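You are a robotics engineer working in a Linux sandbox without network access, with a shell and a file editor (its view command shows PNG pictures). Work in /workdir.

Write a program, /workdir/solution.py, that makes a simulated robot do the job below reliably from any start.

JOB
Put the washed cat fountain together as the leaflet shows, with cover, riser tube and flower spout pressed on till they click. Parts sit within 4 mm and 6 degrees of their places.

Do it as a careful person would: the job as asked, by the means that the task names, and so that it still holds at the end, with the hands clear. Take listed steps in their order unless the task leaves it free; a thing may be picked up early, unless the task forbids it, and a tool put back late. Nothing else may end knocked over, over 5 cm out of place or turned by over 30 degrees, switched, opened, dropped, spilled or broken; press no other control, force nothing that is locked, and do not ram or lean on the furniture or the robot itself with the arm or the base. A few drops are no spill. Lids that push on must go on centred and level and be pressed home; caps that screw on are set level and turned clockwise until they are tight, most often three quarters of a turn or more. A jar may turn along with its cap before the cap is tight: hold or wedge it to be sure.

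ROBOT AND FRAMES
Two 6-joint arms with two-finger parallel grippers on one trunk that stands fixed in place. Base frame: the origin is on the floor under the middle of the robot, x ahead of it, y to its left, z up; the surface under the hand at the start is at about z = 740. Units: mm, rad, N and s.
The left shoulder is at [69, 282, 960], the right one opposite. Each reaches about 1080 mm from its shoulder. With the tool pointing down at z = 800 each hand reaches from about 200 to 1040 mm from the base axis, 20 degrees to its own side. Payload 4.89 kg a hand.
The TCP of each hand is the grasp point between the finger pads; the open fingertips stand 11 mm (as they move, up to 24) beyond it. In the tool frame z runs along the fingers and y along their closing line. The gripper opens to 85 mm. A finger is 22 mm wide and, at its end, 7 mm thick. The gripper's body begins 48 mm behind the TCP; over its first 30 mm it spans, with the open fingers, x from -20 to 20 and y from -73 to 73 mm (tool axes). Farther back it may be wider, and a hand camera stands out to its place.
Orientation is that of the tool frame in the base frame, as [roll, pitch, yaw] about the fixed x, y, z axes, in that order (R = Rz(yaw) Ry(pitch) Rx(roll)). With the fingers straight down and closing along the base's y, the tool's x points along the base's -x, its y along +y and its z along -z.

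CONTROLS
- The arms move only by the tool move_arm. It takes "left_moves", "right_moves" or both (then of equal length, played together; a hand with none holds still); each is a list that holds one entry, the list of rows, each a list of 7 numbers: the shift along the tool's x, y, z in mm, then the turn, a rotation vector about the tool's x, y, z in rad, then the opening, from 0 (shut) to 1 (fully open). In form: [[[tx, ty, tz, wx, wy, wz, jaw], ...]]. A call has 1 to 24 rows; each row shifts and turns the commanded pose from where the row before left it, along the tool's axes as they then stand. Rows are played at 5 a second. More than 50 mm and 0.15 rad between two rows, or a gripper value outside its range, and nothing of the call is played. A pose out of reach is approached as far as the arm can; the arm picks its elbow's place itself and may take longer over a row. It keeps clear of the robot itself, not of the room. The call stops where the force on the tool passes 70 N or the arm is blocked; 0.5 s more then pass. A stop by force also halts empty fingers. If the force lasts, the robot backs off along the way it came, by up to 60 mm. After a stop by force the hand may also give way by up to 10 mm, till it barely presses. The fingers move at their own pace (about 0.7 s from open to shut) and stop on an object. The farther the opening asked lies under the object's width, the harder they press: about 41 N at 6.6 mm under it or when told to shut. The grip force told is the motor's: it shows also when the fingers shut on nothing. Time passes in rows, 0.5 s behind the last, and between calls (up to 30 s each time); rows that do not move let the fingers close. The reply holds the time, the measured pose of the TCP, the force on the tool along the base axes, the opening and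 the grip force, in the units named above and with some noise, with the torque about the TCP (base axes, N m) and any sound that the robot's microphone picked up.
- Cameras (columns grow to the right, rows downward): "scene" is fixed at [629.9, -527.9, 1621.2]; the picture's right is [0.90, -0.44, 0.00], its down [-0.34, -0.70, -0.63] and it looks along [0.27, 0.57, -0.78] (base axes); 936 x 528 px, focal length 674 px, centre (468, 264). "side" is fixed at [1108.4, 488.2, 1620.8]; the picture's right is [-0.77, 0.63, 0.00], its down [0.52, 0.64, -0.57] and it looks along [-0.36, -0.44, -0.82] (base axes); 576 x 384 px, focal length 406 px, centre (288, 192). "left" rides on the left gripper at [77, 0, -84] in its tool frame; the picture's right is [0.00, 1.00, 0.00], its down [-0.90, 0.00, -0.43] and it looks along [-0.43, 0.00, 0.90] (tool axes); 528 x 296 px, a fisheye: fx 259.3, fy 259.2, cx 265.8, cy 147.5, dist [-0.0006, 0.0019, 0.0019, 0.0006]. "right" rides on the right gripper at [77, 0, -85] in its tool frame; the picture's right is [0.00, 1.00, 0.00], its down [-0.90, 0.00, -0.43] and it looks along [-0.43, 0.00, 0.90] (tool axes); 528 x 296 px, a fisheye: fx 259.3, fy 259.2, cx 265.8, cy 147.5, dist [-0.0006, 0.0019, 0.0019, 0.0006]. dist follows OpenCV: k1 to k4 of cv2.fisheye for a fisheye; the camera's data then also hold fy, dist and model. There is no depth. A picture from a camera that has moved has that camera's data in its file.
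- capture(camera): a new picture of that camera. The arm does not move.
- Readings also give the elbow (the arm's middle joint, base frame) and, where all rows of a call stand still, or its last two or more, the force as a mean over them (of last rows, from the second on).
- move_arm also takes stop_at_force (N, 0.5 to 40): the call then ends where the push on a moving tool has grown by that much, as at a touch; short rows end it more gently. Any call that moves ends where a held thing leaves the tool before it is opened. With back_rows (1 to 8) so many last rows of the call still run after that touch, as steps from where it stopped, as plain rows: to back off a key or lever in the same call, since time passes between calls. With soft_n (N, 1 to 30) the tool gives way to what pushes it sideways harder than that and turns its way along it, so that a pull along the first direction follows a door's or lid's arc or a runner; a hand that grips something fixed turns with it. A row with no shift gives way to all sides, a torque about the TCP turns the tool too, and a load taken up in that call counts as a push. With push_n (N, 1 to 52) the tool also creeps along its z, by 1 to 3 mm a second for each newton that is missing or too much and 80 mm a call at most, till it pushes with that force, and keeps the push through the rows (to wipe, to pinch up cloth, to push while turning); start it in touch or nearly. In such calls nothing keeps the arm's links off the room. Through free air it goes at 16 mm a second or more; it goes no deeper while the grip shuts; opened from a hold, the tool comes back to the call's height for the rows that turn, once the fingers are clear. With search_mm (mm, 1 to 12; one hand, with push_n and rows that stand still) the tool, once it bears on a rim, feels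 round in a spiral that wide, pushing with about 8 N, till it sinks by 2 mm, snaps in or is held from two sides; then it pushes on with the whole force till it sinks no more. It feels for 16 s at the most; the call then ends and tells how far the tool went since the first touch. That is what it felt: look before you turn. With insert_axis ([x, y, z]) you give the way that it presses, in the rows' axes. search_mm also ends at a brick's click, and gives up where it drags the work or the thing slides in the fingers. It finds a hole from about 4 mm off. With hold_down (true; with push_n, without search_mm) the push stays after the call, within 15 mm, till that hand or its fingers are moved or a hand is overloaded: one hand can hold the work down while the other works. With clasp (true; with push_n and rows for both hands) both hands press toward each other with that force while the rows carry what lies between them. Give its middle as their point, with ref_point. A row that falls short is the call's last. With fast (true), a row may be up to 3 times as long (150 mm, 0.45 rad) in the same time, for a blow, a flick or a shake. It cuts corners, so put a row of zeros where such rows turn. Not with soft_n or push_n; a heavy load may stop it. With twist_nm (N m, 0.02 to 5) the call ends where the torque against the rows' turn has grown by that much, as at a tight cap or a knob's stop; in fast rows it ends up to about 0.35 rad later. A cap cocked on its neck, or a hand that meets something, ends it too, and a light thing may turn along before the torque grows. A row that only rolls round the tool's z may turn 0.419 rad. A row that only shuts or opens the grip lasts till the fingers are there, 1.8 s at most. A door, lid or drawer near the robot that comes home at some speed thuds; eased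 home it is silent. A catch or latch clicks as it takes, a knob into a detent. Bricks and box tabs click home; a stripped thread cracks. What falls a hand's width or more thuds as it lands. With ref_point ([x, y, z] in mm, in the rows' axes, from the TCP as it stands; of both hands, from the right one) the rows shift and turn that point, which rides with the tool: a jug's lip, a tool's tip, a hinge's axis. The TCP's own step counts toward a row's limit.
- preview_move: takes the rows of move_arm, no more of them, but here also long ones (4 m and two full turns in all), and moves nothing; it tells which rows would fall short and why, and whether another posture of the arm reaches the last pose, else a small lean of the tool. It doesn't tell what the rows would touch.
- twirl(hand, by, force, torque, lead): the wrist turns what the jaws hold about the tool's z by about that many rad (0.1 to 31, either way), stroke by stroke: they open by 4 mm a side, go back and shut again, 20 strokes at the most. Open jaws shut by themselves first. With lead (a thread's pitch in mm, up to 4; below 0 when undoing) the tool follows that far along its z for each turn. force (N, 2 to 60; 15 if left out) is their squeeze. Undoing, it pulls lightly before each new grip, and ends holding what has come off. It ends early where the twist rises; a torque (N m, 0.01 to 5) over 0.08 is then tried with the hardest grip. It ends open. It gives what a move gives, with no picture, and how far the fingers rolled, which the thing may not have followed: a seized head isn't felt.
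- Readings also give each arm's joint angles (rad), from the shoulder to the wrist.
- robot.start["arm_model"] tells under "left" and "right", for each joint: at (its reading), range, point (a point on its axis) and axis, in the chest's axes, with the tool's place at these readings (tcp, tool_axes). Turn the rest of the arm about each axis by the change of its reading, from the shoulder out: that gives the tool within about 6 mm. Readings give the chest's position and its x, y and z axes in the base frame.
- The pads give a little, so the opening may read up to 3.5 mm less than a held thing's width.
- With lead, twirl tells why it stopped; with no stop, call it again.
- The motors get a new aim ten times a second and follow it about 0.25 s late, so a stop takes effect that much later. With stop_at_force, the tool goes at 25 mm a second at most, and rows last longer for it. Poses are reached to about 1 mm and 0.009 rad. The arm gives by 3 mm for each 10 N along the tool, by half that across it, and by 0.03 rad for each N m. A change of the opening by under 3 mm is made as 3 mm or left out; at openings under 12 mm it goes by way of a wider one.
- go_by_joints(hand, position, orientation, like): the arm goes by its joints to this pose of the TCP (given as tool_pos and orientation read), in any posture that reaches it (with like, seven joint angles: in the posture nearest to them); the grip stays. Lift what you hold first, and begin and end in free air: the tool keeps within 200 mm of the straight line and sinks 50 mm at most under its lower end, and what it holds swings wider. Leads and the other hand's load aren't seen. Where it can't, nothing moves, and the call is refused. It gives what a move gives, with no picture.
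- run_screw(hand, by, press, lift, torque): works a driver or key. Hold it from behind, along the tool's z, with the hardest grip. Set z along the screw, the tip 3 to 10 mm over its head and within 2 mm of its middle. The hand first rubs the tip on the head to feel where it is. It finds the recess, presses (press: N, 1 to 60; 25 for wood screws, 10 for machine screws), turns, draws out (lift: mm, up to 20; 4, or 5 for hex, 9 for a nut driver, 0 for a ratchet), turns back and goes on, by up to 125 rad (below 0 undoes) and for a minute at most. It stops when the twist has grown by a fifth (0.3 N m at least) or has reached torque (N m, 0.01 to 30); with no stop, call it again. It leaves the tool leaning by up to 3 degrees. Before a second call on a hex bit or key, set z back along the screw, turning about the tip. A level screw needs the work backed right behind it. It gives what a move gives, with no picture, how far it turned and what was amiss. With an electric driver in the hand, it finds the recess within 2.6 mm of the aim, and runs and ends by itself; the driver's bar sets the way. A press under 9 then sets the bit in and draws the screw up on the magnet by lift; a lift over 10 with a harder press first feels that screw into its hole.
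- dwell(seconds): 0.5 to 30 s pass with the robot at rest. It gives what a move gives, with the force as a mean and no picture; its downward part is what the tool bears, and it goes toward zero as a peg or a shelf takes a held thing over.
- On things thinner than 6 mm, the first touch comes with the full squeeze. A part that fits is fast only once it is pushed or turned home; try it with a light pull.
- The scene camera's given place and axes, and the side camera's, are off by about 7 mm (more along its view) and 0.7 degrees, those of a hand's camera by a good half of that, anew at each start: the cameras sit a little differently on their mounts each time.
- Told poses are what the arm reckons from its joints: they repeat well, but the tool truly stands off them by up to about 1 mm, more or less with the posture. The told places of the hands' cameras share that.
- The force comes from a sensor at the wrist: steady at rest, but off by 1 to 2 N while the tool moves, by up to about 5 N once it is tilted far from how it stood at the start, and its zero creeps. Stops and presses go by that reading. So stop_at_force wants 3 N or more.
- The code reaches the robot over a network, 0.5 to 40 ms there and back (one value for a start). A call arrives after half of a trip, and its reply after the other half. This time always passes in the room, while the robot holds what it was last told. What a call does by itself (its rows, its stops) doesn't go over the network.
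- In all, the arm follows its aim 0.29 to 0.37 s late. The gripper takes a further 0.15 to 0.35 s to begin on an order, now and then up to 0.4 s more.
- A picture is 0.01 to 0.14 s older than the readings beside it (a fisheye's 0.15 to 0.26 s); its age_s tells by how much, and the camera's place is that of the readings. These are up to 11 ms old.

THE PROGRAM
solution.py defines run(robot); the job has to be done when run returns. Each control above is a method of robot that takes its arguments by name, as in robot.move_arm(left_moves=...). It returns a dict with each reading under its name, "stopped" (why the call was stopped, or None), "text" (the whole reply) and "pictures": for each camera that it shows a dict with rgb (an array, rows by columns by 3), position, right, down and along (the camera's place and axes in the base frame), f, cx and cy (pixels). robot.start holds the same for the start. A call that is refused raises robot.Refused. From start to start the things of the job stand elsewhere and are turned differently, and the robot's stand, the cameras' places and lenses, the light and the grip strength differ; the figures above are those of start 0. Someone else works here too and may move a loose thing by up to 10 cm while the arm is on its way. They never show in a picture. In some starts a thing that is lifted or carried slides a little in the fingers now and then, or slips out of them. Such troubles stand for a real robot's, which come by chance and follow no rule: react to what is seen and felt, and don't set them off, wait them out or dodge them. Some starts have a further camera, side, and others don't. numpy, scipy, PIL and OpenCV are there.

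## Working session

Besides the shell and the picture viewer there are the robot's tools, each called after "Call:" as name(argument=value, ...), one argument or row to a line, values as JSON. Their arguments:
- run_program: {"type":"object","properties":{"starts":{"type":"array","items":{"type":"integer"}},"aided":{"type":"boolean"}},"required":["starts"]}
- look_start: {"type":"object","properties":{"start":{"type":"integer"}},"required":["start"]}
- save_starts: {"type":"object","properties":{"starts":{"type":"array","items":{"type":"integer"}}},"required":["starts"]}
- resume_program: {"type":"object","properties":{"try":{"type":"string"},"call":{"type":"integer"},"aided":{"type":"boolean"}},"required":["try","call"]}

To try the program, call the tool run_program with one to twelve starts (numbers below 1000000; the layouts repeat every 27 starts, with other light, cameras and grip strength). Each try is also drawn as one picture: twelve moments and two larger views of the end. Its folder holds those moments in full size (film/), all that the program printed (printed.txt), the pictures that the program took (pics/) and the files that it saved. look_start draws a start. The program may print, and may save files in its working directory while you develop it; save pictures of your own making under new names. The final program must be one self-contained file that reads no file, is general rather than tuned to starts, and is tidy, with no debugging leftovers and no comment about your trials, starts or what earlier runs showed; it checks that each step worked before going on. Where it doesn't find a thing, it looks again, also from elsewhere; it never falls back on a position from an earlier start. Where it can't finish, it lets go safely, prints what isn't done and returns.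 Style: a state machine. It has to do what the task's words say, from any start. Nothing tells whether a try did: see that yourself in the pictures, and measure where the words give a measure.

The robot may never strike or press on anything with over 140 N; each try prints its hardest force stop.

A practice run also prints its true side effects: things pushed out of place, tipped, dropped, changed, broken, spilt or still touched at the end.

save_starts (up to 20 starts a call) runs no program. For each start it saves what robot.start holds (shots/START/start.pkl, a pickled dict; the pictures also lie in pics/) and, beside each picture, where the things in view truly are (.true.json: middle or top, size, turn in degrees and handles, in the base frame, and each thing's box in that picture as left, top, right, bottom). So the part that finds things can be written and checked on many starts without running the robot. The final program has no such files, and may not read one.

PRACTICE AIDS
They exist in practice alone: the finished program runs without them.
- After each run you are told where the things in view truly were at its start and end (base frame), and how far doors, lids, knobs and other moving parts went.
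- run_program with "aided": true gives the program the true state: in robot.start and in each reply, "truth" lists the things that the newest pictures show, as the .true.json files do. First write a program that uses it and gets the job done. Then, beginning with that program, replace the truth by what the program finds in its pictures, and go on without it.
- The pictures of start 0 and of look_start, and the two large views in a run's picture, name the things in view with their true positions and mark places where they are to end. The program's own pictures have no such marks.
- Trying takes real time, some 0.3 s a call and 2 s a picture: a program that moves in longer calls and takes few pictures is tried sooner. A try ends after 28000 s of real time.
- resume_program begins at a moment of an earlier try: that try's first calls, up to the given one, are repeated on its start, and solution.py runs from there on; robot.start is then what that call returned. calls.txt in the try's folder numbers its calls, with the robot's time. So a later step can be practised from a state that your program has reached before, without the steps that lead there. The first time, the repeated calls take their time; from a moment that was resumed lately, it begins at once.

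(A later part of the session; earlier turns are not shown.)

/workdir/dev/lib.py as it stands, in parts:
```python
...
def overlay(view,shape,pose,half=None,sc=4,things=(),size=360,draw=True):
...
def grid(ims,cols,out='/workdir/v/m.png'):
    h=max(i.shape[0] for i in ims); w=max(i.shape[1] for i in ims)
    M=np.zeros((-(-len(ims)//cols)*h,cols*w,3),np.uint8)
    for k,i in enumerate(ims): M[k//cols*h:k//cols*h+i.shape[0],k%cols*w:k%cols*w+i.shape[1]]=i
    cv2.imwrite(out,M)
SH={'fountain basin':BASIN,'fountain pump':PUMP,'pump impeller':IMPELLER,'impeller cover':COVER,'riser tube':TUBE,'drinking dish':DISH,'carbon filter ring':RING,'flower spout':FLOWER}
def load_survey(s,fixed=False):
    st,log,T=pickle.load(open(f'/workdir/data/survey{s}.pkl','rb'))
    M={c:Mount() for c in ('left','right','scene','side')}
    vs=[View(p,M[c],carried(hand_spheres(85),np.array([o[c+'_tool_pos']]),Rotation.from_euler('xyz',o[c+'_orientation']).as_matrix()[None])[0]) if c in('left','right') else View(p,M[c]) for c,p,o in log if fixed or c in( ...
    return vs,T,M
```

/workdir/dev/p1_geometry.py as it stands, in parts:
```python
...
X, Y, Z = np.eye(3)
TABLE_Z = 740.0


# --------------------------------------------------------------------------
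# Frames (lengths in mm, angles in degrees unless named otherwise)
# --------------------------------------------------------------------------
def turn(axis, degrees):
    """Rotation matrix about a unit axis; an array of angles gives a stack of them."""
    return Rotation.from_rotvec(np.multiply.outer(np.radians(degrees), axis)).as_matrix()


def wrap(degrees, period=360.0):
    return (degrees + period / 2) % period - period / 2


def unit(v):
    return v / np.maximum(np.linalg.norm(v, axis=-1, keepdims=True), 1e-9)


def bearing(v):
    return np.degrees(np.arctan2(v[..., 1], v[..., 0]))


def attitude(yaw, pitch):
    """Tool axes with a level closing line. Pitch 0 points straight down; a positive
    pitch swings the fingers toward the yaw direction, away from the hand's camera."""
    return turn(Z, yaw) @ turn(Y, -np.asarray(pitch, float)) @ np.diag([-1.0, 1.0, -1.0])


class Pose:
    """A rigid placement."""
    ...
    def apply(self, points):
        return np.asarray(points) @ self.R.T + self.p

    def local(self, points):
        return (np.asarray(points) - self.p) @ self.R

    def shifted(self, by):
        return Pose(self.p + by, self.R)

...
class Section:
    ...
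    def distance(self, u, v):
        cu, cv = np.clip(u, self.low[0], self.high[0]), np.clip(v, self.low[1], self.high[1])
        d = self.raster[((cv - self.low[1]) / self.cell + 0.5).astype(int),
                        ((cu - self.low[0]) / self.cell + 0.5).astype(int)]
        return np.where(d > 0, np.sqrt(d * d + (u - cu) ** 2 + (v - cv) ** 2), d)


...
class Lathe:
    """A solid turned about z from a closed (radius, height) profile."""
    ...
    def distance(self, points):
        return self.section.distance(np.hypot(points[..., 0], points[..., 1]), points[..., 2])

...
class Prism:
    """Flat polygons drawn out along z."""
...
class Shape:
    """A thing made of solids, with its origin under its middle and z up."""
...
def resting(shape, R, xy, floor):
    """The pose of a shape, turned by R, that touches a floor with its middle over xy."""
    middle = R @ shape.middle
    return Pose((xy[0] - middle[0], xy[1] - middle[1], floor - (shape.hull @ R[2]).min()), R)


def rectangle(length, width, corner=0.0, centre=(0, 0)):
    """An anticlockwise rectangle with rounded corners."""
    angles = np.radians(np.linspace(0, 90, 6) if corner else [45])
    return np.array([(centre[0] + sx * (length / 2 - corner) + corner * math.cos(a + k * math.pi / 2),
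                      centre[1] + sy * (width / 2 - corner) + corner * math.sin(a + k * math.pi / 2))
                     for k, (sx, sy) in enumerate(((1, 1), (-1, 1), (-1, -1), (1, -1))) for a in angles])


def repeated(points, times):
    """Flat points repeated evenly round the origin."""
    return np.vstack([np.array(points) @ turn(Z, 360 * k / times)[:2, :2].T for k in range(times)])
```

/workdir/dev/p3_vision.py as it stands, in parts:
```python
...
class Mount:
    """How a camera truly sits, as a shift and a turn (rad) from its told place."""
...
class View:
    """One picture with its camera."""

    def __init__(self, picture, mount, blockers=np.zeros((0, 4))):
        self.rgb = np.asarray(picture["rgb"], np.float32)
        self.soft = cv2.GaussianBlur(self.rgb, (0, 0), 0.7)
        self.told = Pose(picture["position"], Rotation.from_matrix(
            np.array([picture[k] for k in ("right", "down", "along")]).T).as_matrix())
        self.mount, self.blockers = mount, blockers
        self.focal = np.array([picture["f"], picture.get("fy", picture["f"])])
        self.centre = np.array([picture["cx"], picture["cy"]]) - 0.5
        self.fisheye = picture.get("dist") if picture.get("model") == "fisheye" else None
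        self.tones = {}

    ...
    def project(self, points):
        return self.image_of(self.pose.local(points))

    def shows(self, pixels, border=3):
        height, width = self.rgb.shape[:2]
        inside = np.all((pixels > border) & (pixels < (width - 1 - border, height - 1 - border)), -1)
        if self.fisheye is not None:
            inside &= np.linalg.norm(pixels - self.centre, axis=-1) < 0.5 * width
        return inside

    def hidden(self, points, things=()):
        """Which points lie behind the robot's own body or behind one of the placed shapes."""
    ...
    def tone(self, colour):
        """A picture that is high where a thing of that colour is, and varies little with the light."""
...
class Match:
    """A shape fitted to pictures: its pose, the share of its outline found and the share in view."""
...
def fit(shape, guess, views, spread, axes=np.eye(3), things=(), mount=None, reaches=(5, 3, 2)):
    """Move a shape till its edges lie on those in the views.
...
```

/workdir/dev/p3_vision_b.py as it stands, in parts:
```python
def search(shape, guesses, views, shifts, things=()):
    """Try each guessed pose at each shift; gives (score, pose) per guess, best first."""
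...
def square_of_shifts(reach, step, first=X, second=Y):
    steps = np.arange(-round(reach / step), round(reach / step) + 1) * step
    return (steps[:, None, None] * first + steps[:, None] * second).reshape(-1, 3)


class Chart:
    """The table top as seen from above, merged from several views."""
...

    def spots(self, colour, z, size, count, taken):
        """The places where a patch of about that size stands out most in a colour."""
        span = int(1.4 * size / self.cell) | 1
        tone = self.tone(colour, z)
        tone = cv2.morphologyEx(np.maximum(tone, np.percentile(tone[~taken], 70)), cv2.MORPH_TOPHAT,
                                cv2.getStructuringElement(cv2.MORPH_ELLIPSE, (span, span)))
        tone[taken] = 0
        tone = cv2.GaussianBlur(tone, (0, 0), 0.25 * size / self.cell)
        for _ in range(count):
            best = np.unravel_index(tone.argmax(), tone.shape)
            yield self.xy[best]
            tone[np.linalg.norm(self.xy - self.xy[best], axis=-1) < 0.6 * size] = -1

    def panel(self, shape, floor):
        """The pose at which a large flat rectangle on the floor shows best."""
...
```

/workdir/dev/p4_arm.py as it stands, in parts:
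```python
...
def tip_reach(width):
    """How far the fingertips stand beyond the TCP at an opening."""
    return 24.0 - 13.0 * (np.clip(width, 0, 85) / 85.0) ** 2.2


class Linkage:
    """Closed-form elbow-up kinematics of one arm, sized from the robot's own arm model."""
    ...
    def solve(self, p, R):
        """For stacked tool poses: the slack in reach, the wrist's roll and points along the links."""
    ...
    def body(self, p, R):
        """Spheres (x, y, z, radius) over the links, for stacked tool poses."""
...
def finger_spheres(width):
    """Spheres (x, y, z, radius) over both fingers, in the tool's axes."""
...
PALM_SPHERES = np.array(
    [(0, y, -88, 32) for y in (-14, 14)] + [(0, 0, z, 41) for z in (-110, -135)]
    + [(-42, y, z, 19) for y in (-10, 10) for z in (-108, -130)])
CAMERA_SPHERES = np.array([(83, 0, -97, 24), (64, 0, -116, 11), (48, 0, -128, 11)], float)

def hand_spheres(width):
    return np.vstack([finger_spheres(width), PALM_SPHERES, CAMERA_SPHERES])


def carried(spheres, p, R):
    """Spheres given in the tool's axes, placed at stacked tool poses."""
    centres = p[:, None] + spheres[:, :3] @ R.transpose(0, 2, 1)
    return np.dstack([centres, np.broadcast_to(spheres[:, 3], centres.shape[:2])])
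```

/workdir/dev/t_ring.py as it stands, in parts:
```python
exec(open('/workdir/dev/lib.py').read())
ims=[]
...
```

```bash
cd /workdir; cat > dev/p2_shapes.py <<'E'


def petal(centre, radius, spread):
    a = np.radians(np.linspace(-spread, spread, 14, endpoint=False))
    return np.c_[centre + radius * np.cos(a), radius * np.sin(a)]


# --------------------------------------------------------------------------
# The things of the job
# --------------------------------------------------------------------------

@dataclass(frozen=True, eq=False)
class Part:
    """A part of the fountain: how it looks, how it is held and where it goes."""
    name: str
    shape: Shape
    patch: tuple            # colour, size and height of the patch by which it stands out from above
    period: float = 0.0     # the turn after which it looks the same; 0 if it is round
    rests: tuple = ()       # (tilt, spin) of the ways it can lie other than upright
    grips: tuple = ()       # (height, width, yaw of the hand) of the places to hold it
    base: "Part" = None     # the part it goes on
    height: float = 0.0     # of its foot over that part's foot
    keyed: bool = False     # it has to be turned like its base
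    drop: float = 0.0       # it slides the last so many mm home by its own weight
    clicks: bool = False


BASIN = Part("basin", Shape(
    Lathe("blue", [(0, 0), (79, 0), (85.8, 57.3), (82.4, 58), (74.5, 6), (0, 6)]),
    Prism("blue", [rectangle(2.8, 20, centre=(x, 0)) for x in (-24.8, 24.8)]
          + [rectangle(28, 2.8, centre=(0, y)) for y in (-20.8, 20.8)], 6, 12.8)),
    patch=("blue", 170, 40), period=180)

PUMP = Part("pump", Shape(
    Prism("dark", [rectangle(43.8, 35.8, 4)], 0, 26),
    Lathe("dark", [(7.8, 26), (11, 26), (11, 29), (7.8, 29)]),
    Lathe("black", [(0, 26), (7.8, 26), (7.8, 28.9), (0, 28.9)])),
    patch=("black", 44, 20), period=180, grips=((18, 35.8, 0), (18, 43.8, 90)),
    base=BASIN, height=6.0, keyed=True)

IMPELLER = Part("impeller", Shape(
    Lathe("dark", [(0, 0.5), (6.8, 0.5), (6.8, 20.3), (0, 20.3)]),
    Prism("orange", [repeated([(10.4, -1.5), (10.4, 1.5), (3.2, 1.5), (1.5, 3.2)], 4)], 21.5, 29)),
    patch=("orange", 20, 22), period=90, rests=((86, 45),), grips=((25, 17, 45),),
    base=PUMP, height=8.0, drop=9.0)

COVER = Part("cover", Shape(
    Lathe("green", [(11.5, 0.3), (15.8, 0.3), (15.8, 14.2), (14.6, 15.4), (4.7, 15.4), (4.7, 25), (0, 25),
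                    (0, 12), (11.5, 12)])),
    patch=("green", 32, 14), grips=((9, 31.6, 0),), base=PUMP, height=26.0, clicks=True)

TUBE = Part("riser tube", Shape(
    Lathe("white", [(5.3, 0.3), (8, 0.3), (8, 50.6), (4.75, 50.8), (4.75, 58.5), (0, 58.5), (0, 11), (5.3, 11)])),
    patch=("white", 28, 12), rests=((90, 0),), grips=((28, 16, 0), (39, 16, 0)),
    base=COVER, height=15.5, clicks=True)

DISH = Part("dish", Shape(
    Lathe("white", [(8.7, 0), (77, 0), (79, 8), (85.5, 8), (85.4, 10.6), (75.3, 10.6), (73.5, 3), (15, 3),
                    (15, 35), (8.7, 35)])),
    patch=("white", 170, 8), grips=((24, 30, 0),), base=TUBE, height=2.5)

RING = Part("filter ring", Shape(
    Lathe("dark", [(16.2, 0.6), (28.6, 0.9), (28.6, 15.2), (16.3, 16)])),
    patch=("black", 56, 10), grips=((9.5, 57.2, 0),), base=DISH, height=3.0)

FLOWER = Part("flower spout", Shape(
    Lathe("pink", [(5.3, 0), (12, 0), (12, 11.4), (0, 11.4), (0, 10), (5.3, 10)]),
    Prism("pink", [repeated(petal(16.5, 9.5, 90), 6)], 11.4, 15.4),
    Lathe("yellow", [(0, 15.4), (9.4, 15.4), (9.4, 23.6), (7.5, 26.4), (0, 26.4)])),
    patch=("pink", 50, 14), period=60, grips=((13.4, 47.6, 0),), base=DISH, height=48.5, clicks=True)

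LEAFLET_ORDER = (PUMP, IMPELLER, COVER, TUBE, DISH, RING, FLOWER)
PLAINEST_FIRST = (BASIN, DISH, FLOWER, COVER, IMPELLER, PUMP, RING, TUBE)

BOARD = Shape(Prism("grey", [rectangle(690, 330)], 0, 9.6, cell=1.0))
BOARD_RIM = Shape(Prism("grey", [rectangle(706, 346)], -10, 9.6, cell=1.0))
PEG = Shape(Lathe("orange", [(0, 0), (6, 0), (6, 10), (0, 10)]))
PEG_ON_BOARD = Pose((-250, -20, 9.6))
LEAFLET = Shape(Prism("white", [rectangle(420, 306)], 0, 1, cell=1.0))
LEAFLET_ROOM = Shape(Prism("white", [rectangle(490, 326)], -20, 6, cell=1.0))
LEAFLET_LEAN = 60.0
E
cat > dev/p5_world.py <<'E'


# --------------------------------------------------------------------------
# What is where
# --------------------------------------------------------------------------

class World:
    """The known poses of the board, the leaflet and the parts."""

    def __init__(self):
        self.board = None
        self.fixtures = []
        self.poses = {}
        self.mounted = [BASIN]

    def parts(self, without=None):
        return [(part.shape, pose) for part, pose in self.poses.items() if part is not without]

    def obstacles(self, without=None):
        return self.fixtures + self.parts(without)

    def floor(self, xy):
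        """The height of the table or the board at (..., 2) places."""
        on_board = BOARD_RIM.distance(self.board.local(np.insert(xy, 2, TABLE_Z, -1))) < -3
        return TABLE_Z + BOARD.height * on_board

    def seat(self, part):
        """Where a part belongs, given where its base is."""
        base = self.poses[part.base]
        return Pose(base.p + part.height * Z, turn(Z, base.yaw))

    def headroom(self, spheres):
        """The least gap between each stack of spheres and the table or the board."""
        return np.minimum(np.min(spheres[..., 2] - spheres[..., 3], 1) - TABLE_Z,
                          clearance(spheres, [(BOARD_RIM, self.board)]))


def clearance(spheres, things, enough=25.0):
    """The least gap between each stack of (x, y, z, radius) spheres and some placed shapes."""
    gaps = np.full(spheres.shape[:2], enough)
    for shape, pose in things:
        hull = pose.apply(shape.hull)
        margin = spheres[..., 3:] + enough
        near = np.all((spheres[..., :3] > hull.min(0) - margin) & (spheres[..., :3] < hull.max(0) + margin), -1)
        if near.any():
            gaps[near] = np.minimum(gaps[near], shape.distance(pose.local(spheres[near, :3])) - spheres[near, 3])
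    return gaps.min(1)


def find_board(views):
    chart = Chart(views, *TABLE_AREA, cell=10.0)
    return fit(BOARD, chart.panel(BOARD, TABLE_Z), views, (15, 15, 0.1, 0.01, 0.01, 3), reaches=(12, 6, 3))


def find_leaflet(views, board):
    """The leaflet faces the board from one of its long sides."""
    behind = resting(LEAFLET, turn(X, LEAFLET_LEAN), (0, 262), 0)
    guesses = [board @ Pose(R=turn(Z, side + skew)) @ behind for side in (0, 180) for skew in (-1.2, 0, 1.2)]
    shifts = square_of_shifts(170, 4)
    shifts = shifts[np.abs(shifts[:, 1]) < 40] @ board.R.T
    guess = search(LEAFLET, guesses, views, shifts)[0][1]
    return fit(LEAFLET, guess, views, (10, 10, 0.1, 0.01, 0.01, 2), reaches=(6, 3))


def nearest_views(point, views, count):
    """The closest views that show a point."""
    good = [v for v in views if v.shows(v.project(point), 12) and not v.hidden(point[None])[0]]
    return sorted(good, key=lambda v: np.linalg.norm(v.pose.p - point))[:count]


def examine(part, xy, reach, views, world):
    """The best match for a part that rests somehow within reach of xy."""
    floor = float(world.floor(xy))
    views = nearest_views(np.r_[xy, floor + part.patch[2]], views, 2)
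    if not views:
        return Match(None, 0.0, 0.0)
    turns = [turn(Z, yaw) for yaw in np.arange(0, part.period or 1, 12)]
    turns += [turn(Z, yaw) @ turn(Y, tilt) @ turn(Z, spin) for tilt, spin in part.rests for yaw in range(0, 360, 15)]
    step = 1.3 * np.linalg.norm(views[0].pose.p - np.r_[xy, floor]) / views[0].focal[0]
    others = world.parts(without=part)
    ranked = search(part.shape, [resting(part.shape, R, xy, floor) for R in turns], views,
                    square_of_shifts(reach, step), others)
    return max((fit(part.shape, guess, views, AT_REST, things=others, reaches=(4, 3, 2)) for _, guess in ranked[:3]),
               key=lambda match: match.score)


def locate(part, views, world):
    """The best match for a part anywhere on or near the board."""
    colour, size, height = part.patch
    corners = world.board.apply(BOARD.hull)[:, :2]
    chart = Chart(views, corners.min(0) - 130, corners.max(0) + 130, cell=max(2.5, size / 20))
    level = TABLE_Z + BOARD.height + height
    points = np.insert(chart.xy, 2, level, -1)
    behind = world.fixtures[0][1].local(points)
    taken = (behind[..., 2] < 10) & (np.abs(behind[..., 0]) < LEAFLET_ROOM.hull[:, 0].max())
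    for shape, pose in world.parts(without=part):
        footprint = cv2.convexHull(np.rint((pose.apply(shape.hull)[:, :2] - chart.xy[0, 0]) / chart.cell)
                                   .astype(np.int32)[:, ::-1].copy())
        mask = cv2.fillConvexPoly(np.zeros(taken.shape, np.uint8), footprint, 1)
        taken |= cv2.dilate(mask, np.ones((3, 3), np.uint8)) > 0
    best = Match(None, 0.0, 0.0)
    for xy in chart.spots(colour, level, size, 5, taken):
        best = max(best, examine(part, xy, 9 + size / 12, views, world), key=lambda match: match.score)
        if best.score > SURE:
            break
    return best
E
python - <<'E'
p='/workdir/dev/p1_geometry.py'; s=open(p).read()
s=s.replace("TABLE_Z = 740.0\n","""TABLE_Z = 740.0
TABLE_AREA = ((330, -700), (1400, 700))
AT_REST = (3, 3, 0.4, 0.5, 0.5, 8)      # how far a thing on a known floor may be off its guessed pose
LIKELY, SURE = 0.42, 0.66               # shares of an outline that have to show in the pictures
""")
open(p,'w').write(s)
p='/workdir/dev/lib.py'; s=open(p).read()
s=s.replace("'flower spout':FLOWER}","'flower spout':FLOWER}; TN={v:k for k,v in SH.items()}")
open(p,'w').write(s)
E
cat > dev/t_find.py <<'E'
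exec(open('/workdir/dev/lib.py').read())
for s in (map(int,sys.argv[1:]) if len(sys.argv)>1 else range(27)):
    vs,T,M=load_survey(s); t0=time.time()
    b=T['drying board']; B=Pose([*b['centre'][:2],740],turn(Z,b['yaw']))
    for c in ('left','right'):
        for it in range(2): fit(BOARD,B,[v for v in vs if v.mount is M[c]],[.1,.1,.1,.01,.01,.3],mount=M[c],reaches=(8,4,3))
    w=World(); w.board=find_board(vs).pose; w.fixtures=[(LEAFLET_ROOM,find_leaflet(vs,w.board).pose)]; out=[]
    for part in PLAINEST_FIRST:
        m=locate(part,vs,w); t=T[TN[part]]; w.poses[part]=m.pose
        err=np.linalg.norm(m.pose.apply(part.shape.middle)[:2]-t['centre'][:2]); dy=wrap(m.pose.yaw-t['yaw'],part.period) if part.period and not t['tilt'] else 0
        out.append('%s %.0f e%.0f%s'%(part.name[:3],m.score*100,err,'!!' if err>6 else '?' if abs(m.pose.tilt-t['tilt'])>20 else 'y%.0f'%dy if abs(dy)>6 else ''))
    print(s,' '.join(out),'t%.0f'%(time.time()-t0),flush=True)
E
(python dev/t_find.py $(seq 0 13) > v/a.txt &  python dev/t_find.py $(seq 14 26) > v/b.txt; wait); cat v/a.txt v/b.txt
```

```text
0 bas 84 e1 dis 99 e3 flo 87 e3 cov 95 e1 imp 67 e2 pum 72 e2 fil 61 e0 ris 99 e3 t10
1 bas 86 e1y77 dis 97 e2 flo 83 e3 cov 88 e2 imp 83 e3 pum 77 e3 fil 68 e0 ris 95 e3 t11
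2 bas 92 e0y85 dis 99 e1 flo 81 e4 cov 90 e1 imp 73 e2 pum 71 e1 fil 69 e1 ris 93 e2 t10
3 bas 88 e1 dis 100 e3 flo 72 e2 cov 90 e1 imp 67 e1 pum 77 e1 fil 68 e1 ris 99 e1 t10
4 bas 92 e3 dis 100 e3 flo 84 e1 cov 91 e1 imp 75 e1 pum 78 e2 fil 70 e1 ris 96 e1 t11
5 bas 67 e1 dis 98 e3 flo 72 e2 cov 80 e2 imp 62 e2 pum 67 e1 fil 63 e1 ris 99 e2 t13
6 bas 97 e1 dis 97 e1 flo 86 e0 cov 89 e1 imp 48 e1 pum 67 e1 fil 65 e0 ris 97 e1 t12
7 bas 84 e1 dis 100 e2 flo 90 e4 cov 96 e2 imp 77 e3 pum 73 e3 fil 72 e1 ris 86 e1 t12
8 bas 76 e1 dis 99 e2 flo 69 e3 cov 93 e3 imp 71 e4 pum 79 e1 fil 62 e1 ris 100 e3 t10
9 bas 80 e0 dis 99 e2 flo 83 e1 cov 89 e0 imp 74 e3 pum 73 e2 fil 71 e1 ris 53 e270!! t12
10 bas 88 e1y77 dis 99 e2 flo 78 e3 cov 92 e1 imp 59 e2 pum 71 e1 fil 63 e1 ris 97 e3 t11
11 bas 93 e1 dis 98 e2 flo 83 e2 cov 86 e1 imp 46 e2y-10 pum 70 e1 fil 68 e1 ris 99 e2 t9
12 bas 88 e0 dis 98 e1 flo 86 e3 cov 91 e1 imp 60 e1 pum 66 e2 fil 62 e2 ris 88 e2 t11
13 bas 94 e2 dis 98 e2 flo 88 e1 cov 92 e1 imp 70 e1 pum 83 e1 fil 66 e1 ris 94 e1 t11
14 bas 95 e1 dis 98 e2 flo 68 e1 cov 91 e1 imp 61 e2 pum 79 e0 fil 71 e1 ris 98 e2 t11
15 bas 94 e1 dis 98 e1 flo 86 e3 cov 92 e2 imp 70 e3 pum 68 e2 fil 64 e1 ris 94 e2 t8
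16 bas 81 e1y75 dis 100 e1 flo 82 e4 cov 71 e4 imp 72 e3 pum 62 e2 fil 63 e2 ris 91 e4 t14
17 bas 94 e1 dis 99 e2 flo 87 e2 cov 91 e1 imp 69 e2 pum 74 e1 fil 63 e0 ris 92 e0 t10
18 bas 80 e1 dis 98 e1 flo 85 e3 cov 88 e1 imp 76 e2 pum 76 e1 fil 66 e2 ris 99 e3 t11
19 bas 80 e0 dis 98 e1 flo 86 e3 cov 95 e2 imp 71 e2 pum 67 e1y9 fil 66 e2 ris 93 e3 t9
20 bas 91 e1 dis 85 e3 flo 84 e2 cov 93 e1 imp 69 e1 pum 71 e0 fil 66 e1 ris 97 e1 t10
21 bas 62 e1 dis 85 e2 flo 84 e4 cov 96 e2 imp 76 e2 pum 75 e3 fil 76 e3 ris 99 e2 t22
22 bas 65 e0 dis 99 e3 flo 69 e3 cov 89 e1 imp 64 e1 pum 79 e1 fil 59 e1 ris 93 e1 t25
23 bas 81 e1 dis 94 e1 flo 86 e3 cov 98 e2 imp 74 e2 pum 76 e2 fil 75 e1 ris 97 e2 t9
24 bas 81 e1 dis 99 e2 flo 79 e2 cov 95 e1 imp 56 e2 pum 79 e1 fil 66 e1 ris 85 e1 t12
25 bas 81 e1 dis 96 e1 flo 80 e1 cov 93 e1 imp 75 e2 pum 72 e1 fil 71 e1 ris 96 e0 t10
26 bas 88 e1 dis 98 e2 flo 78 e1 cov 92 e1 imp 59 e1 pum 67 e1 fil 67 e1 ris 98 e1 t11
```

```bash
cd /workdir; cat > dev/t_9.py <<'E'
exec(open('/workdir/dev/lib.py').read())
s=9
vs,T,M=load_survey(s); b=T['drying board']; B=Pose([*b['centre'][:2],740],turn(Z,b['yaw']))
for c in ('left','right'):
    for it in range(2): fit(BOARD,B,[v for v in vs if v.mount is M[c]],[.1,.1,.1,.01,.01,.3],mount=M[c],reaches=(8,4,3))
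w=World(); w.board=B; w.fixtures=[(LEAFLET_ROOM,find_leaflet(vs,w.board).pose)]
for part in PLAINEST_FIRST[:-1]: w.poses[part]=locate(part,vs,w).pose
ex=examine
def examine(part,xy,*a):
    m=ex(part,xy,*a); print(xy,m.score); return m
locate(TUBE,vs,w); c=np.array(T['riser tube']['centre']); print(c); examine(TUBE,c[:2],10,vs,w)
ch=Chart(vs,B.p[:2]-(300,480),B.p[:2]+(300,480),2.5)
t=ch.tone('white',760); lo,hi=np.percentile(t,[30,99.98])
grid([cv2.resize(cv2.cvtColor(np.clip((t-lo)/(hi-lo)*255,0,255).astype(np.uint8),cv2.COLOR_GRAY2BGR),None,fx=1.5,fy=1.5)]+[overlay(v,TUBE.shape,Pose([*c[:2],749.6]),size=360,draw=False) for v in nearest_views(c,vs,1)],2)
E
python dev/t_9.py
```

```text
[1076.67  188.84] 0.478193494456704
[1081.67  151.34] 0.4863059773082463
[1076.67  171.34] 0.49378242818137197
[1086.67  -13.66] 0.4494666630268068
[1086.67  -31.16] 0.4755403368521086
[874. 311. 779.]
[874. 311.] 0.7293109387724281
```

View /workdir/v/m.png

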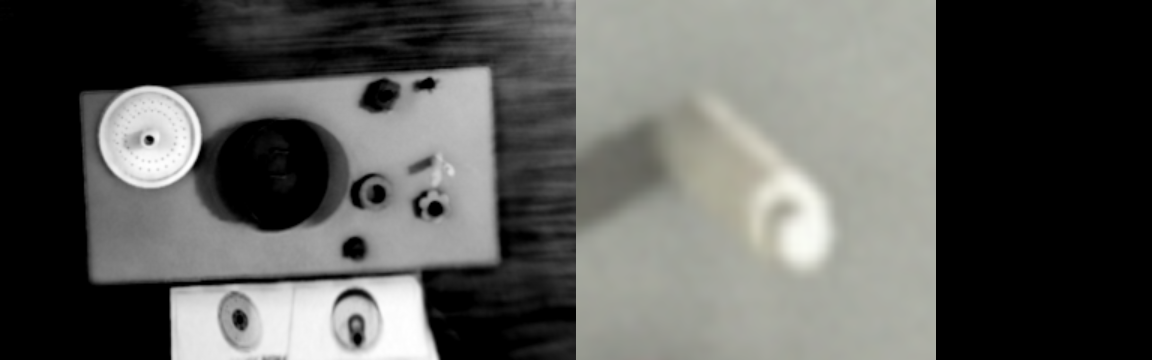

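```bash
cd /workdir; python - <<'E'
import re
p='/workdir/dev/p2_shapes.py'; s=open(p).read()
s=s.replace("    patch: tuple            # colour, size and height of the patch by which it stands out from above\n",
"    patches: tuple          # (colour, size, height) of the patches by which it stands out from above\n    likely: float           # the share of its outline that has to show to take it as found\n")
for a,b in (('patch=("blue", 170, 40)','patches=(("blue", 170, 40),), likely=0.5'),('patch=("black", 44, 20)','patches=(("black", 44, 20),), likely=0.5'),
 ('patch=("orange", 20, 22)','patches=(("orange", 20, 22),), likely=0.4'),('patch=("green", 32, 14)','patches=(("green", 32, 14),), likely=0.5'),
 ('patch=("white", 28, 12)','patches=(("white", 28, 12), ("white", 16, 52)), likely=0.56'),('patch=("white", 170, 8)','patches=(("white", 170, 8),), likely=0.55'),
 ('patch=("black", 56, 10)','patches=(("black", 56, 10),), likely=0.46'),('patch=("pink", 50, 14)','patches=(("pink", 50, 14),), likely=0.48')):
    assert a in s; s=s.replace(a,b)
open(p,'w').write(s)
p='/workdir/dev/p1_geometry.py'; s=open(p).read()
s=re.sub(r"LIKELY, SURE.*\n","",s)
open(p,'w').write(s)
p='/workdir/dev/p5_world.py'; s=open(p).read()
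s=s.replace("floor + part.patch[2]]","floor + part.shape.middle[2]]")
s=s[:s.index('def locate(')]+'''def locate(part, views, world):
    """The best match for a part anywhere on or near the board."""
    corners = world.board.apply(BOARD.hull)[:, :2]
    best = Match(None, 0.0, 0.0)
    for colour, size, height in part.patches:
        chart = Chart(views, corners.min(0) - 130, corners.max(0) + 130, cell=max(2.5, size / 20))
        before = world.leaflet.local(np.insert(chart.xy, 2, TABLE_Z, -1))
        taken = (before[..., 2] < 8) & (np.abs(before[..., 0]) < LEAFLET_ROOM.hull[:, 0].max())
        for shape, pose in world.parts(without=part):
            taken |= chart.footprint(pose.apply(shape.hull))
        for xy in chart.spots(colour, TABLE_Z + BOARD.height + height, size, 4, taken):
            best = max(best, examine(part, xy, 9 + size / 12, views, world), key=lambda match: match.score)
            if best.score > part.likely + 0.15:
                return best
    return best
'''
s=s.replace('''        self.board = None
        self.fixtures = []
''','''        self.board = self.leaflet = None
''').replace('''        return self.fixtures + self.parts(without)
''','''        return [(LEAFLET_ROOM, self.leaflet), (PEG, self.board @ PEG_ON_BOARD)] + self.parts(without)
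''')
s=s.replace('''    return fit(LEAFLET, guess, views, (10, 10, 0.1, 0.01, 0.01, 2), reaches=(6, 3))
''','''    return fit(LEAFLET, guess, views, (10, 10, 0.1, 0.01, 0.01, 2), reaches=(6, 3))
''')
open(p,'w').write(s)
p='/workdir/dev/p3_vision_b.py'; s=open(p).read()
s=s.replace('''    def spots(self''','''    def footprint(self, points):
        """The cells under and right beside the hull of some points."""
        cells = np.rint((points[:, 1::-1] - self.xy[0, 0, ::-1]) / self.cell).astype(np.int32)
        mask = cv2.fillConvexPoly(np.zeros(self.xy.shape[:2], np.uint8), cv2.convexHull(cells), 1)
        return cv2.dilate(mask, np.ones((3, 3), np.uint8)) > 0

    def spots(self''')
open(p,'w').write(s)
p='/workdir/dev/t_find.py'; s=open(p).read()
s=s.replace("w.fixtures=[(LEAFLET_ROOM,find_leaflet(vs,w.board).pose)]","w.leaflet=find_leaflet(vs,w.board).pose")
open(p,'w').write(s)
E
python dev/t_find.py 9 1 2 13
```

```text
9 bas 80 e0 dis 99 e2 flo 83 e1 cov 89 e0 imp 74 e3 pum 73 e2 fil 71 e1 ris 73 e2 t14
1 bas 86 e1y77 dis 97 e2 flo 83 e3 cov 88 e2 imp 83 e3 pum 77 e3 fil 68 e0 ris 95 e3 t9
2 bas 92 e0y85 dis 99 e1 flo 81 e4 cov 90 e1 imp 73 e2 pum 71 e1 fil 69 e1 ris 93 e2 t9
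13 bas 94 e2 dis 98 e2 flo 88 e1 cov 92 e1 imp 70 e1 pum 83 e1 fil 66 e1 ris 94 e1 t10
```

```bash
cd /workdir; cat > dev/p6_hand.py <<'E'


# --------------------------------------------------------------------------
# Hands. A stance is (x, y, z, yaw, pitch) of the tool; see attitude().
# --------------------------------------------------------------------------

class Setback(Exception):
    """A step did not go as planned."""


def tool_poses(stances):
    return stances[..., :3], attitude(stances[..., 3], stances[..., 4])


def stances_of(p, R):
    """The stances nearest to some tool poses."""
    yaw = bearing(R[..., 1]) - 90
    ahead = np.sum(turn(Z, yaw)[..., 0] * R[..., 2], -1)
    return np.concatenate([p, np.stack([yaw, np.degrees(np.arctan2(ahead, -R[..., 2, 2]))], -1)], -1)


def raised(stances, by):
    return stances + np.array([0, 0, by, 0, 0])


def in_steps(waypoints, stride, swing):
    """Stances along a path, at most stride mm and swing degrees apart."""
    steps = [np.zeros((0, 5))]
    for a, b in zip(waypoints, waypoints[1:]):
        count = math.ceil(max(np.linalg.norm(b[:3] - a[:3]) / stride, np.linalg.norm(b[3:] - a[3:]) / swing, 1))
        steps.append(np.linspace(a, b, count + 1)[1:])
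    return np.vstack(steps)


@dataclass
class Load:
    """A part between the fingers, with its pose in the tool's axes."""
    part: Part
    pose: Pose
    width: float

    def spheres(self):
        shape = self.part.shape
        cell = shape.radius / 6
        cloud = shape.middle + cell * (np.indices((13, 13, 13)).reshape(3, -1).T - 6)
        cloud = cloud[shape.distance(cloud) < 0.6 * cell]
        return np.c_[self.pose.apply(cloud), np.full(len(cloud), 0.3 * cell)]


class Hand:
    """One arm with its gripper and its camera."""

    def __init__(self, robot, side):
        self.robot, self.side = robot, side
        self.linkage = Linkage(robot.start["arm_model"][side], np.array(robot.start["chest position"]))
        self.outward = np.sign(self.linkage.shoulder[1])
        self.mount = Mount()
        self.opening = FULL_OPENING
        self.load = None
        self.heard_click = False
        self.read(robot.start)

    def read(self, reply):
        self.pose = Pose(reply[self.side + "_tool_pos"],
                         Rotation.from_euler("xyz", reply[self.side + "_orientation"]).as_matrix())
        self.width = reply[self.side + "_width"]
        self.heard_click |= any(word in str(reply.get("heard")) for word in ("snap", "click"))

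    @property
    def stance(self):
        return self.unwound(stances_of(self.pose.p, self.pose.R))

    def unwound(self, stance):
        """The same stance with its yaw counted the way the wrist rolls."""
        roll = self.linkage.solve(*tool_poses(stance[None]))[1][0]
        near = bearing(stance[:2] - self.linkage.shoulder[:2]) - roll
        return np.r_[stance[:3], near + wrap(stance[3] - near), stance[4]]

    def slack(self, stances):
        """How far (mm or degrees) the stances stay inside the arm's reach and the wrist's roll."""
        reach, roll, _ = self.linkage.solve(*tool_poses(stances))
        return np.minimum(reach, self.linkage.roll_limit - np.abs(roll)) - 8

    def spheres(self, stances, opening):
        """Spheres over the arm, the hand and its load, the bulkier ones with a margin."""
        p, R = tool_poses(stances)
        riding = [finger_spheres(opening), BODY_SPHERES + (0, 0, 0, 3)] + ([self.load.spheres()] if self.load else [])
        return np.concatenate([carried(np.vstack(riding), p, R), self.linkage.body(p, R) + (0, 0, 0, 12)], 1)

    def send(self, rows, **options):
        """Play rows of (shift, turn) at the present opening; tells whether something ended them early."""
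        rows = [[*map(float, row), self.opening / FULL_OPENING] for row in rows]
        for first in range(0, len(rows), 24):
            reply = self.robot.move_arm(**{self.side + "_moves": [rows[first:first + 24]]}, **options)
            self.read(reply)
            if self.load and self.width < self.load.width - 6:
                raise Setback(f"the {self.load.part.name} left the fingers")
            if reply["stopped"]:
                return True
        return False

    def rows_to(self, waypoints, stride, swing):
        rows, before = [], self.pose
        for p, R in zip(*tool_poses(in_steps([self.stance, *waypoints], stride, swing))):
            rows.append(np.r_[before.local(p), Rotation.from_matrix(before.R.T @ R).as_rotvec()])
            before = Pose(p, R)
        return rows

    def move(self, *waypoints):
        """Go through free air and come to rest."""
        stride, swing = (28, 6) if self.load else (42, 8)
        stopped = self.send(self.rows_to(waypoints, stride, swing) + [np.zeros(6)] * 2)
        if stopped or np.linalg.norm(self.pose.p - waypoints[-1][:3]) > 15:
            raise Setback(f"the {self.side} arm was held up on its way")

    def feel(self, stance, force=5.0):
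        """Go slowly to a stance, or till the hand touches something; tells whether it did."""
        return self.send(self.rows_to([stance], 4.5, 2), stop_at_force=force)

    def push_down(self, force, rows=6, **options):
        down = [float(v) for v in -self.pose.R[2]]
        self.send([np.zeros(6)] * rows, push_n=force, insert_axis=down, **options)

    def set_fingers(self, opening):
        self.opening = float(np.clip(opening, 0, FULL_OPENING))
        self.send([np.zeros(6)] * 2)

    def look(self):
        picture = self.robot.capture(camera=self.side)["pictures"][self.side]
        own = np.vstack([finger_spheres(self.width), PALM_SPHERES])
        load = (self.load.part.shape, self.pose @ self.load.pose) if self.load else None
        return View(picture, self.mount, carried(own, self.pose.p[None], self.pose.R[None])[0], load)
E
cat > dev/p7_plan.py <<'E'


# --------------------------------------------------------------------------
# Planning
# --------------------------------------------------------------------------

HOVER = 80.0                            # how far over its goal a hand stops to look
PITCHES = np.array([-75, -68, -60, -50, -40, -30, -20, -10, 0, 10, 20, 30, 40, 50, 60, 68, 75.0])
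DEPTHS = np.arange(7.5, -2, -1.5)       # how far the fingertips may pass the held place


def stance_costs(hand, stances, openings, world, things, hover=HOVER):
    """How awkward each stance is; infinite where the arm can't take it or hover over it."""
    slack = np.minimum(hand.slack(stances), hand.slack(raised(stances, hover)))
    costs = (stances[:, 4] / 40) ** 2 + np.clip(1 - slack / 40, 0, None) ** 2
    costs += 0.1 * np.abs(wrap(stances[:, 3] - hand.stance[3])) / 90
    good = np.flatnonzero((slack > 0) & (np.abs(stances[:, 4]) <= PITCHES.max() + 1))
    room = np.full(len(stances), np.inf)
    for opening in openings:
        spheres = hand.spheres(stances[good], opening)
        above = world.headroom(spheres) > 1.2
        good = good[above]
        room[good] = np.minimum(room[good], clearance(spheres[above], things, 8.0))
        good = good[room[good] > 1.0]
    result = np.full(len(stances), np.inf)
    result[good] = costs[good] + 1.5 * (1 - room[good] / 8) ** 2
    return result


def route(hand, goal, world):
    """Waypoints of the lowest clear way to a stance."""
    start, goal = hand.stance, hand.unwound(goal)

    def gaps(stances):
        spheres = hand.spheres(stances, hand.load.width if hand.load else max(hand.opening, hand.width))
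        return np.minimum(clearance(spheres, world.obstacles()), world.headroom(spheres))

    needed = min(12.0, gaps(np.array([start, goal])).min() - 1)
    for height in (0, *np.arange(max(start[2], goal[2]), 1140, 30)):
        for pull in (0, 0.08, 0.2):
            over = [np.r_[s[:2] + pull * (hand.linkage.shoulder[:2] - s[:2]), max(s[2], height), s[3:]]
                    for s in (start, goal)]
            waypoints = [s for s, end in zip(over, (start, goal)) if np.abs(s - end).max() > 1] + [goal]
            steps = in_steps([start, *waypoints], 12, 4)
            rolls = hand.linkage.solve(*tool_poses(np.vstack([start, steps])))[1]
            if hand.slack(steps).min() > -6 and np.abs(np.diff(rolls)).max() < 40 and gaps(steps).min() > needed:
                return waypoints
    raise Setback(f"the {hand.side} arm has no clear way")


def viewpoints(hand, target, distance, world):
    """Stances from which the hand's camera looks at a point, with their costs."""
    yaws, pitches = (a.ravel() for a in np.meshgrid(np.arange(-180, 180, 15.0), (-30, -15, 0, 15, 30.0)))
    stances = np.c_[target - attitude(yaws, pitches) @ (CAMERA_AT + distance * CAMERA_AIM), yaws, pitches]
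    costs = stance_costs(hand, stances, (FULL_OPENING,), world, world.obstacles(), hover=0)
    spheres = hand.spheres(stances, FULL_OPENING)
    costs[(world.headroom(spheres) < 75) | (clearance(spheres, world.obstacles()) < 20)] = np.inf
    return stances, costs


@dataclass
class Plan:
    """How a part is taken and put down. The grasp is (height, width, yaw, pitch, depth) on the part."""
    hand: Hand
    grasp: np.ndarray
    opening: float
    place: np.ndarray
    goal: Pose
    cost: float


def grasp_stances(pose, grasps):
    """The stances that hold a placed part by some grasps, and how far their closing lines are off level."""
    height, width, yaw, pitch, depth = np.moveaxis(grasps, -1, 0)
    R = pose.R @ attitude(yaw, pitch)
    p = pose.p + height[..., None] * pose.axis + (depth - tip_reach(width))[..., None] * R[..., 2]
    return stances_of(p, R), np.abs(R[..., 2, 1])


def best_yaws(hand, part, pose, grip, play, world, turned_freely):
    """For each pitch and depth of a grip on a placed part: the least cost, its grasp and its stance."""
    height, width, yaw = grip
    if pose.tilt > 10 and not part.period:
        yaws = bearing(pose.R[2]) + np.array([0, 180])
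    else:
        yaws = yaw + np.arange(0, 360, 15 if turned_freely or not part.period else part.period)
    grasps = np.stack(np.broadcast_arrays(height, width, yaws[:, None, None], PITCHES[:, None], DEPTHS), -1)
    grasps = grasps.reshape(-1, 5)
    stances, slope = grasp_stances(pose, grasps)
    level = np.flatnonzero(slope < 0.2)
    costs = np.full(len(grasps), np.inf)
    costs[level] = stance_costs(hand, stances[level], (width, width + play), world, world.obstacles(without=part))
    level = np.flatnonzero(np.isfinite(costs))
    own = clearance(hand.spheres(stances[level], width + 14), [(part.shape, pose)], 3.0)
    costs[level[own < 2]] = np.inf
    size = len(PITCHES) * len(DEPTHS)
    best = costs.reshape(-1, size).argmin(0) * size + np.arange(size)
    return costs[best], grasps[best], stances[best]


def plan_move(part, goals, hands, world):
    """The best way to take a part from where it is to one of some poses, or None."""
    for play in (13.0, 7.0):
        plans = []
        for hand, grip in ((hand, grip) for hand in hands for grip in part.grips):
            taking, grasps, _ = best_yaws(hand, part, world.poses[part], grip, play, world, False)
            for goal in goals if np.isfinite(taking).any() else ():
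                upright = goal.tilt < 10 and not part.keyed
                leaving, _, places = best_yaws(hand, part, goal, grip, 7.0, world, upright)
                costs = taking + leaving + 0.13 * (DEPTHS.max() - grasps[:, 4])
                k = costs.argmin()
                plans.append(Plan(hand, grasps[k], grip[1] + play, places[k], goal, costs[k]))
        best = min(plans, key=lambda plan: plan.cost, default=None)
        if best and np.isfinite(best.cost):
            return best
    return None


def placing_stance(plan, load, goal):
    """The planned stance, corrected so that the part as it is really held comes to a pose."""
    stance = plan.place.copy()
    R = attitude(*stance[3:])
    held, wanted = load.pose.axis, goal.axis @ R
    stance[4] += wrap(np.degrees(math.atan2(held[0], held[2]) - math.atan2(wanted[0], wanted[2])))
    if load.part.keyed and goal.tilt < 10:
        stance[3] += wrap(goal.yaw - Pose(R=attitude(*stance[3:]) @ load.pose.R).yaw, load.part.period)
    stance[:3] = goal.p - attitude(*stance[3:]) @ load.pose.p
    return plan.hand.unwound(stance)
E
python - <<'E'
p='/workdir/dev/p4_arm.py'; s=open(p).read()
a=s.index('CAMERA_SPHERES = ');b=s.index('def carried')
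s=s[:a]+'''BODY_SPHERES = np.vstack([PALM_SPHERES, (83, 0, -97, 24), (64, 0, -116, 11), (48, 0, -128, 11)])
CAMERA_AT = np.array([77.0, 0.0, -84.0])
CAMERA_AIM = unit(np.array([-0.36, 0.0, 0.93]))
FULL_OPENING = 85.0


'''+s[b:]
open(p,'w').write(s)
p='/workdir/dev/p3_vision.py'; s=open(p).read()
s=s.replace("blockers=np.zeros((0, 4))):","blockers=np.zeros((0, 4)), load=None):").replace("self.mount, self.blockers = mount, blockers","self.mount, self.blockers, self.load = mount, blockers, load")
s=s.replace("        for shape, pose in things:\n            covered","        for shape, pose in [*things, self.load] if self.load else things:\n            covered")
open(p,'w').write(s)
p='/workdir/dev/lib.py'; s=open(p).read()
s=s.replace("def load_survey","def hand_spheres(w): return np.vstack([finger_spheres(w),PALM_SPHERES])\ndef load_survey")
open(p,'w').write(s)
E
cat > dev/t_plan.py <<'E'
exec(open('/workdir/dev/lib.py').read())
class R0: pass
def truth_world(s):
    st,log,T=pickle.load(open(f'/workdir/data/survey{s}.pkl','rb'))
    w=World(); b=T['drying board']; w.board=Pose([*b['centre'][:2],740],turn(Z,b['yaw']))
    t=T.get('cat fountain leaflet'); 
    w.leaflet=Pose(np.array(t['centre'])+turn(Z,t['yaw'])@[0,-20,0],turn(Z,t['yaw'])@turn(X,60)) if t else w.board@resting(LEAFLET,turn(X,60),(0,262),0)
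    vs,_,M=load_survey(s)
    for part in PLAINEST_FIRST:
        t=T[TN[part]]; c=np.array(t['centre'])
        if t['tilt']>20:
            for cc in ('left','right'):
                for it in range(2): fit(BOARD,w.board,[v for v in vs if v.mount is M[cc]],[.1,.1,.1,.01,.01,.3],mount=M[cc],reaches=(8,4,3))
            w.poses[part]=resting(part.shape,examine(part,c[:2],6,vs,w).pose.R,c[:2],float(w.floor(c[:2])))
        else: w.poses[part]=Pose([*c[:2],749.6 if t['foot_top_z'][0]>745 else 740],turn(Z,t['yaw']))
    r=R0(); r.start=st
    return w,[Hand(r,'left'),Hand(r,'right')]
if __name__=='__main__':
  for s in map(int,sys.argv[1:]):
    w,hands=truth_world(s); out=[]; t0=time.time()
    for part in LEAFLET_ORDER:
        seat=w.seat(part); pl=plan_move(part,[seat.shifted(part.drop*Z)],hands,w)
        if pl:
            st,_=grasp_stances(w.poses[part],pl.grasp)
            out.append('%s %s%.0f/%.0f d%.0f c%.1f'%(part.name[:3],pl.hand.side[0],st[4],pl.place[4],pl.grasp[4],pl.cost) if pl.cost>1.5 else '.')
        else: out.append(part.name[:3]+' NONE')
        w.poses[part]=seat
    print(s,' | '.join(out),'t%.0f'%(time.time()-t0),flush=True)
E
(python dev/t_plan.py $(seq 0 13) > v/a.txt 2>&1 &  python dev/t_plan.py $(seq 14 26) > v/b.txt 2>&1; wait); cat v/a.txt v/b.txt
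```

```text
0 . | . | . | ris l-40/50 d0 c3.6 | . | . | . t9
1 . | . | . | . | . | fil r20/20 d0 c1.7 | . t8
2 . | . | cov l20/20 d0 c2.0 | . | . | . | . t8
3 . | . | cov l10/10 d2 c1.6 | ris l-30/60 d2 c3.6 | . | . | . t8
4 . | . | cov l20/20 d0 c1.7 | ris NONE | . | . | . t5
5 . | . | cov r20/20 d0 c1.6 | ris l40/-50 d0 c3.7 | . | . | . t7
6 . | imp l46/-40 d0 c3.4 | cov r30/30 d-2 c2.5 | ris NONE | . | . | . t6
7 . | . | . | ris NONE | . | . | . t5
8 . | . | . | ris l40/-50 d0 c3.7 | . | . | . t9
9 . | . | cov l20/20 d0 c2.4 | . | . | . | . t6
10 . | . | cov l30/30 d-2 c2.6 | ris l40/-50 d0 c3.7 | . | . | . t9
11 . | . | . | ris l-22/68 d3 c3.9 | . | . | . t8
12 . | . | cov l20/20 d0 c2.2 | ris r40/-50 d0 c3.7 | . | . | . t5
13 . | . | . | . | . | fil l20/20 d0 c1.7 | . t9
14 . | . | . | ris l40/-50 d0 c3.7 | . | fil r20/20 d2 c1.6 | . t7
15 . | . | . | ris l-40/50 d0 c3.7 | . | fil l20/20 d0 c1.9 | . t8
16 . | . | . | ris l40/-50 d0 c3.6 | . | fil r20/20 d0 c2.0 | . t8
17 . | . | cov l20/20 d0 c2.0 | ris l-40/50 d0 c3.6 | . | . | . t6
18 . | . | cov l20/20 d0 c1.8 | ris l-40/50 d0 c3.6 | . | . | . t8
19 . | . | . | ris l-30/60 d2 c3.7 | . | fil r20/20 d0 c1.8 | . t7
20 . | . | . | ris l22/-68 d3 c3.9 | . | . | . t8
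21 . | . | . | ris l-40/50 d0 c3.6 | . | . | . t7
22 . | . | . | ris NONE | . | . | . t3
23 . | . | . | ris l-40/50 d0 c3.6 | . | . | . t6
24 . | . | . | ris l-40/50 d0 c3.6 | . | . | . t8
25 . | . | . | ris NONE | . | fil l20/20 d0 c2.1 | . t4
26 . | . | cov l20/20 d0 c1.6 | ris l-30/60 d0 c4.2 | . | . | . t6
```

```bash
cd /workdir; sed -i 's/0.13 \* (DEPTHS.max()/0.25 * (DEPTHS.max()/' dev/p7_plan.py
cat >> dev/p7_plan.py <<'E'


def spare_poses(part, hands, world):
    """Free places on the board, in easy reach, where a part can be put down to be taken anew."""
    pose, radius = world.poses[part], part.shape.radius
    spots = square_of_shifts(330, 22)
    spots = world.board.apply(spots[np.all(np.abs(spots[:, :2]) < BOARD.hull[:, :2].max(0) - 0.7 * radius - 10, 1)])
    probes = np.c_[spots + (BOARD.height + 10) * Z, np.full(len(spots), radius)]
    room = clearance(probes[:, None], world.obstacles(without=part), 45.0)
    shoulders = np.array([hand.linkage.shoulder for hand in hands])
    ways = np.linalg.norm(spots[:, None, :2] - shoulders[:, :2], axis=2)
    costs = np.maximum(ways.min(1), 740) + 0.2 * np.linalg.norm(spots - pose.p, axis=1) - 4 * room
    costs[room < 15] = np.inf
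    for _ in range(3):
        k = costs.argmin()
        if np.isfinite(costs[k]):
            inward = bearing(shoulders[ways[k].argmin()] - spots[k])
            for tilt, spin in sorted(((0, 0), *part.rests)):
                for yaw in (inward, inward + 50, inward - 50) if 0 < tilt < pose.tilt + 20 else [inward] * (not tilt):
                    yield resting(part.shape, turn(Z, yaw) @ turn(Y, tilt) @ turn(Z, spin), spots[k],
                                  TABLE_Z + BOARD.height)
        costs[np.linalg.norm(spots - spots[k], axis=1) < 80] = np.inf


def plan_fitting(part, hands, world):
    return plan_move(part, [world.seat(part).shifted(part.drop * Z)], hands, world)


def plan_regrasp(part, hands, world):
    """A move to a spare pose from which the part can be fitted, or that at least turns it up."""
    now, fallback = world.poses[part], None
    for goal in spare_poses(part, hands, world):
        plan = plan_move(part, [goal], hands, world)
        if plan:
            world.poses[part] = goal
            onward = plan_fitting(part, hands, world)
            world.poses[part] = now
            if onward:
                return plan
            if fallback is None and goal.tilt < now.tilt - 20:
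                fallback = plan
    return fallback
E
python - <<'E'
p='/workdir/dev/t_plan.py'; s=open(p).read()
s=s.replace("        else: out.append(part.name[:3]+' NONE')","""        else:
            pl=plan_regrasp(part,hands,w); out.append(part.name[:3]+' NONE')
            if pl: st,_=grasp_stances(w.poses[part],pl.grasp); out.append('stage %s %s -> %s tilt %.0f c%.1f'%(pl.hand.side,st.round(),pl.place.round(),pl.goal.tilt,pl.cost))""")
open(p,'w').write(s)
E
python dev/t_plan.py 4 6 7 22 25 10
```

```text
4 . | . | cov l20/20 d3 c2.3 | ris NONE | . | . | . t7
6 . | imp l36/-50 d2 c4.2 | cov r30/30 d3 c3.3 | ris NONE | . | . | . t7
7 . | . | . | ris NONE | . | fil l10/10 d4 c1.7 | flo l0/0 d2 c1.7 t7
22 . | . | cov r10/10 d4 c1.7 | ris NONE | . | fil r10/10 d4 c1.7 | . t4
25 . | . | cov l10/10 d4 c1.6 | ris NONE | . | fil l20/20 d4 c2.7 | . t3
10 . | . | cov l30/30 d2 c3.5 | ris l30/-60 d2 c4.4 | . | . | . t7
```

```bash
cd /workdir; python - <<'E'
p='/workdir/dev/p7_plan.py'; s=open(p).read()
s=s.replace("PITCHES = np.array([-75, -68, -60, -50, -40, -30, -20, -10, 0, 10, 20, 30, 40, 50, 60, 68, 75.0])","STEEPEST = 76.0                         # the most that a hand pitches\nPITCHES = np.arange(-180, 180, 7.5)     # of the hand against a part's axis")
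s=s.replace("(np.abs(stances[:, 4]) <= PITCHES.max() + 1)","(np.abs(stances[:, 4]) <= STEEPEST)")
s=s.replace("level = np.flatnonzero(slope < 0.2)","level = np.flatnonzero((slope < 0.2) & (np.abs(stances[:, 4]) <= STEEPEST))")
open(p,'w').write(s)
E
python dev/t_plan.py 4 6 7 22 25 10
```

```text
4 . | . | cov l15/15 d4 c2.3 | ris NONE | stage left [ 879.  119.  775. -252.   -0.] -> [752. 165. 775. -20.   0.] tilt 90 c0.5 | . | . | . t17
6 . | imp l33/-53 d2 c4.3 | cov r22/22 d3 c3.1 | ris NONE | stage left [ 824.  303.  781. -228.  -22.] -> [767. 330. 781.  -7. -23.] tilt 90 c4.0 | . | . | . t12
7 . | . | . | ris NONE | stage left [768. 112. 777.  -3.  30.] -> [ 742.  147.  777. -153.   30.] tilt 90 c3.8 | . | fil l15/15 d4 c1.8 | flo l7/7 d2 c1.6 t21
22 pum r8/7 d4 c1.6 | . | cov r7/7 d4 c1.7 | ris NONE | stage right [ 894. -159.  775. -216.    0.] -> [729. -98. 775.  26.  -0.] tilt 90 c0.6 | . | fil r7/7 d4 c1.8 | . t9
25 . | . | . | ris NONE | stage left [ 938.  321.  775. -224.   -0.] -> [779. 341. 775.  -6.   0.] tilt 90 c0.7 | . | fil l22/22 d3 c2.7 | . t10
10 . | . | cov l30/30 d2 c3.5 | ris l22/-68 d3 c4.4 | . | . | . t11
```

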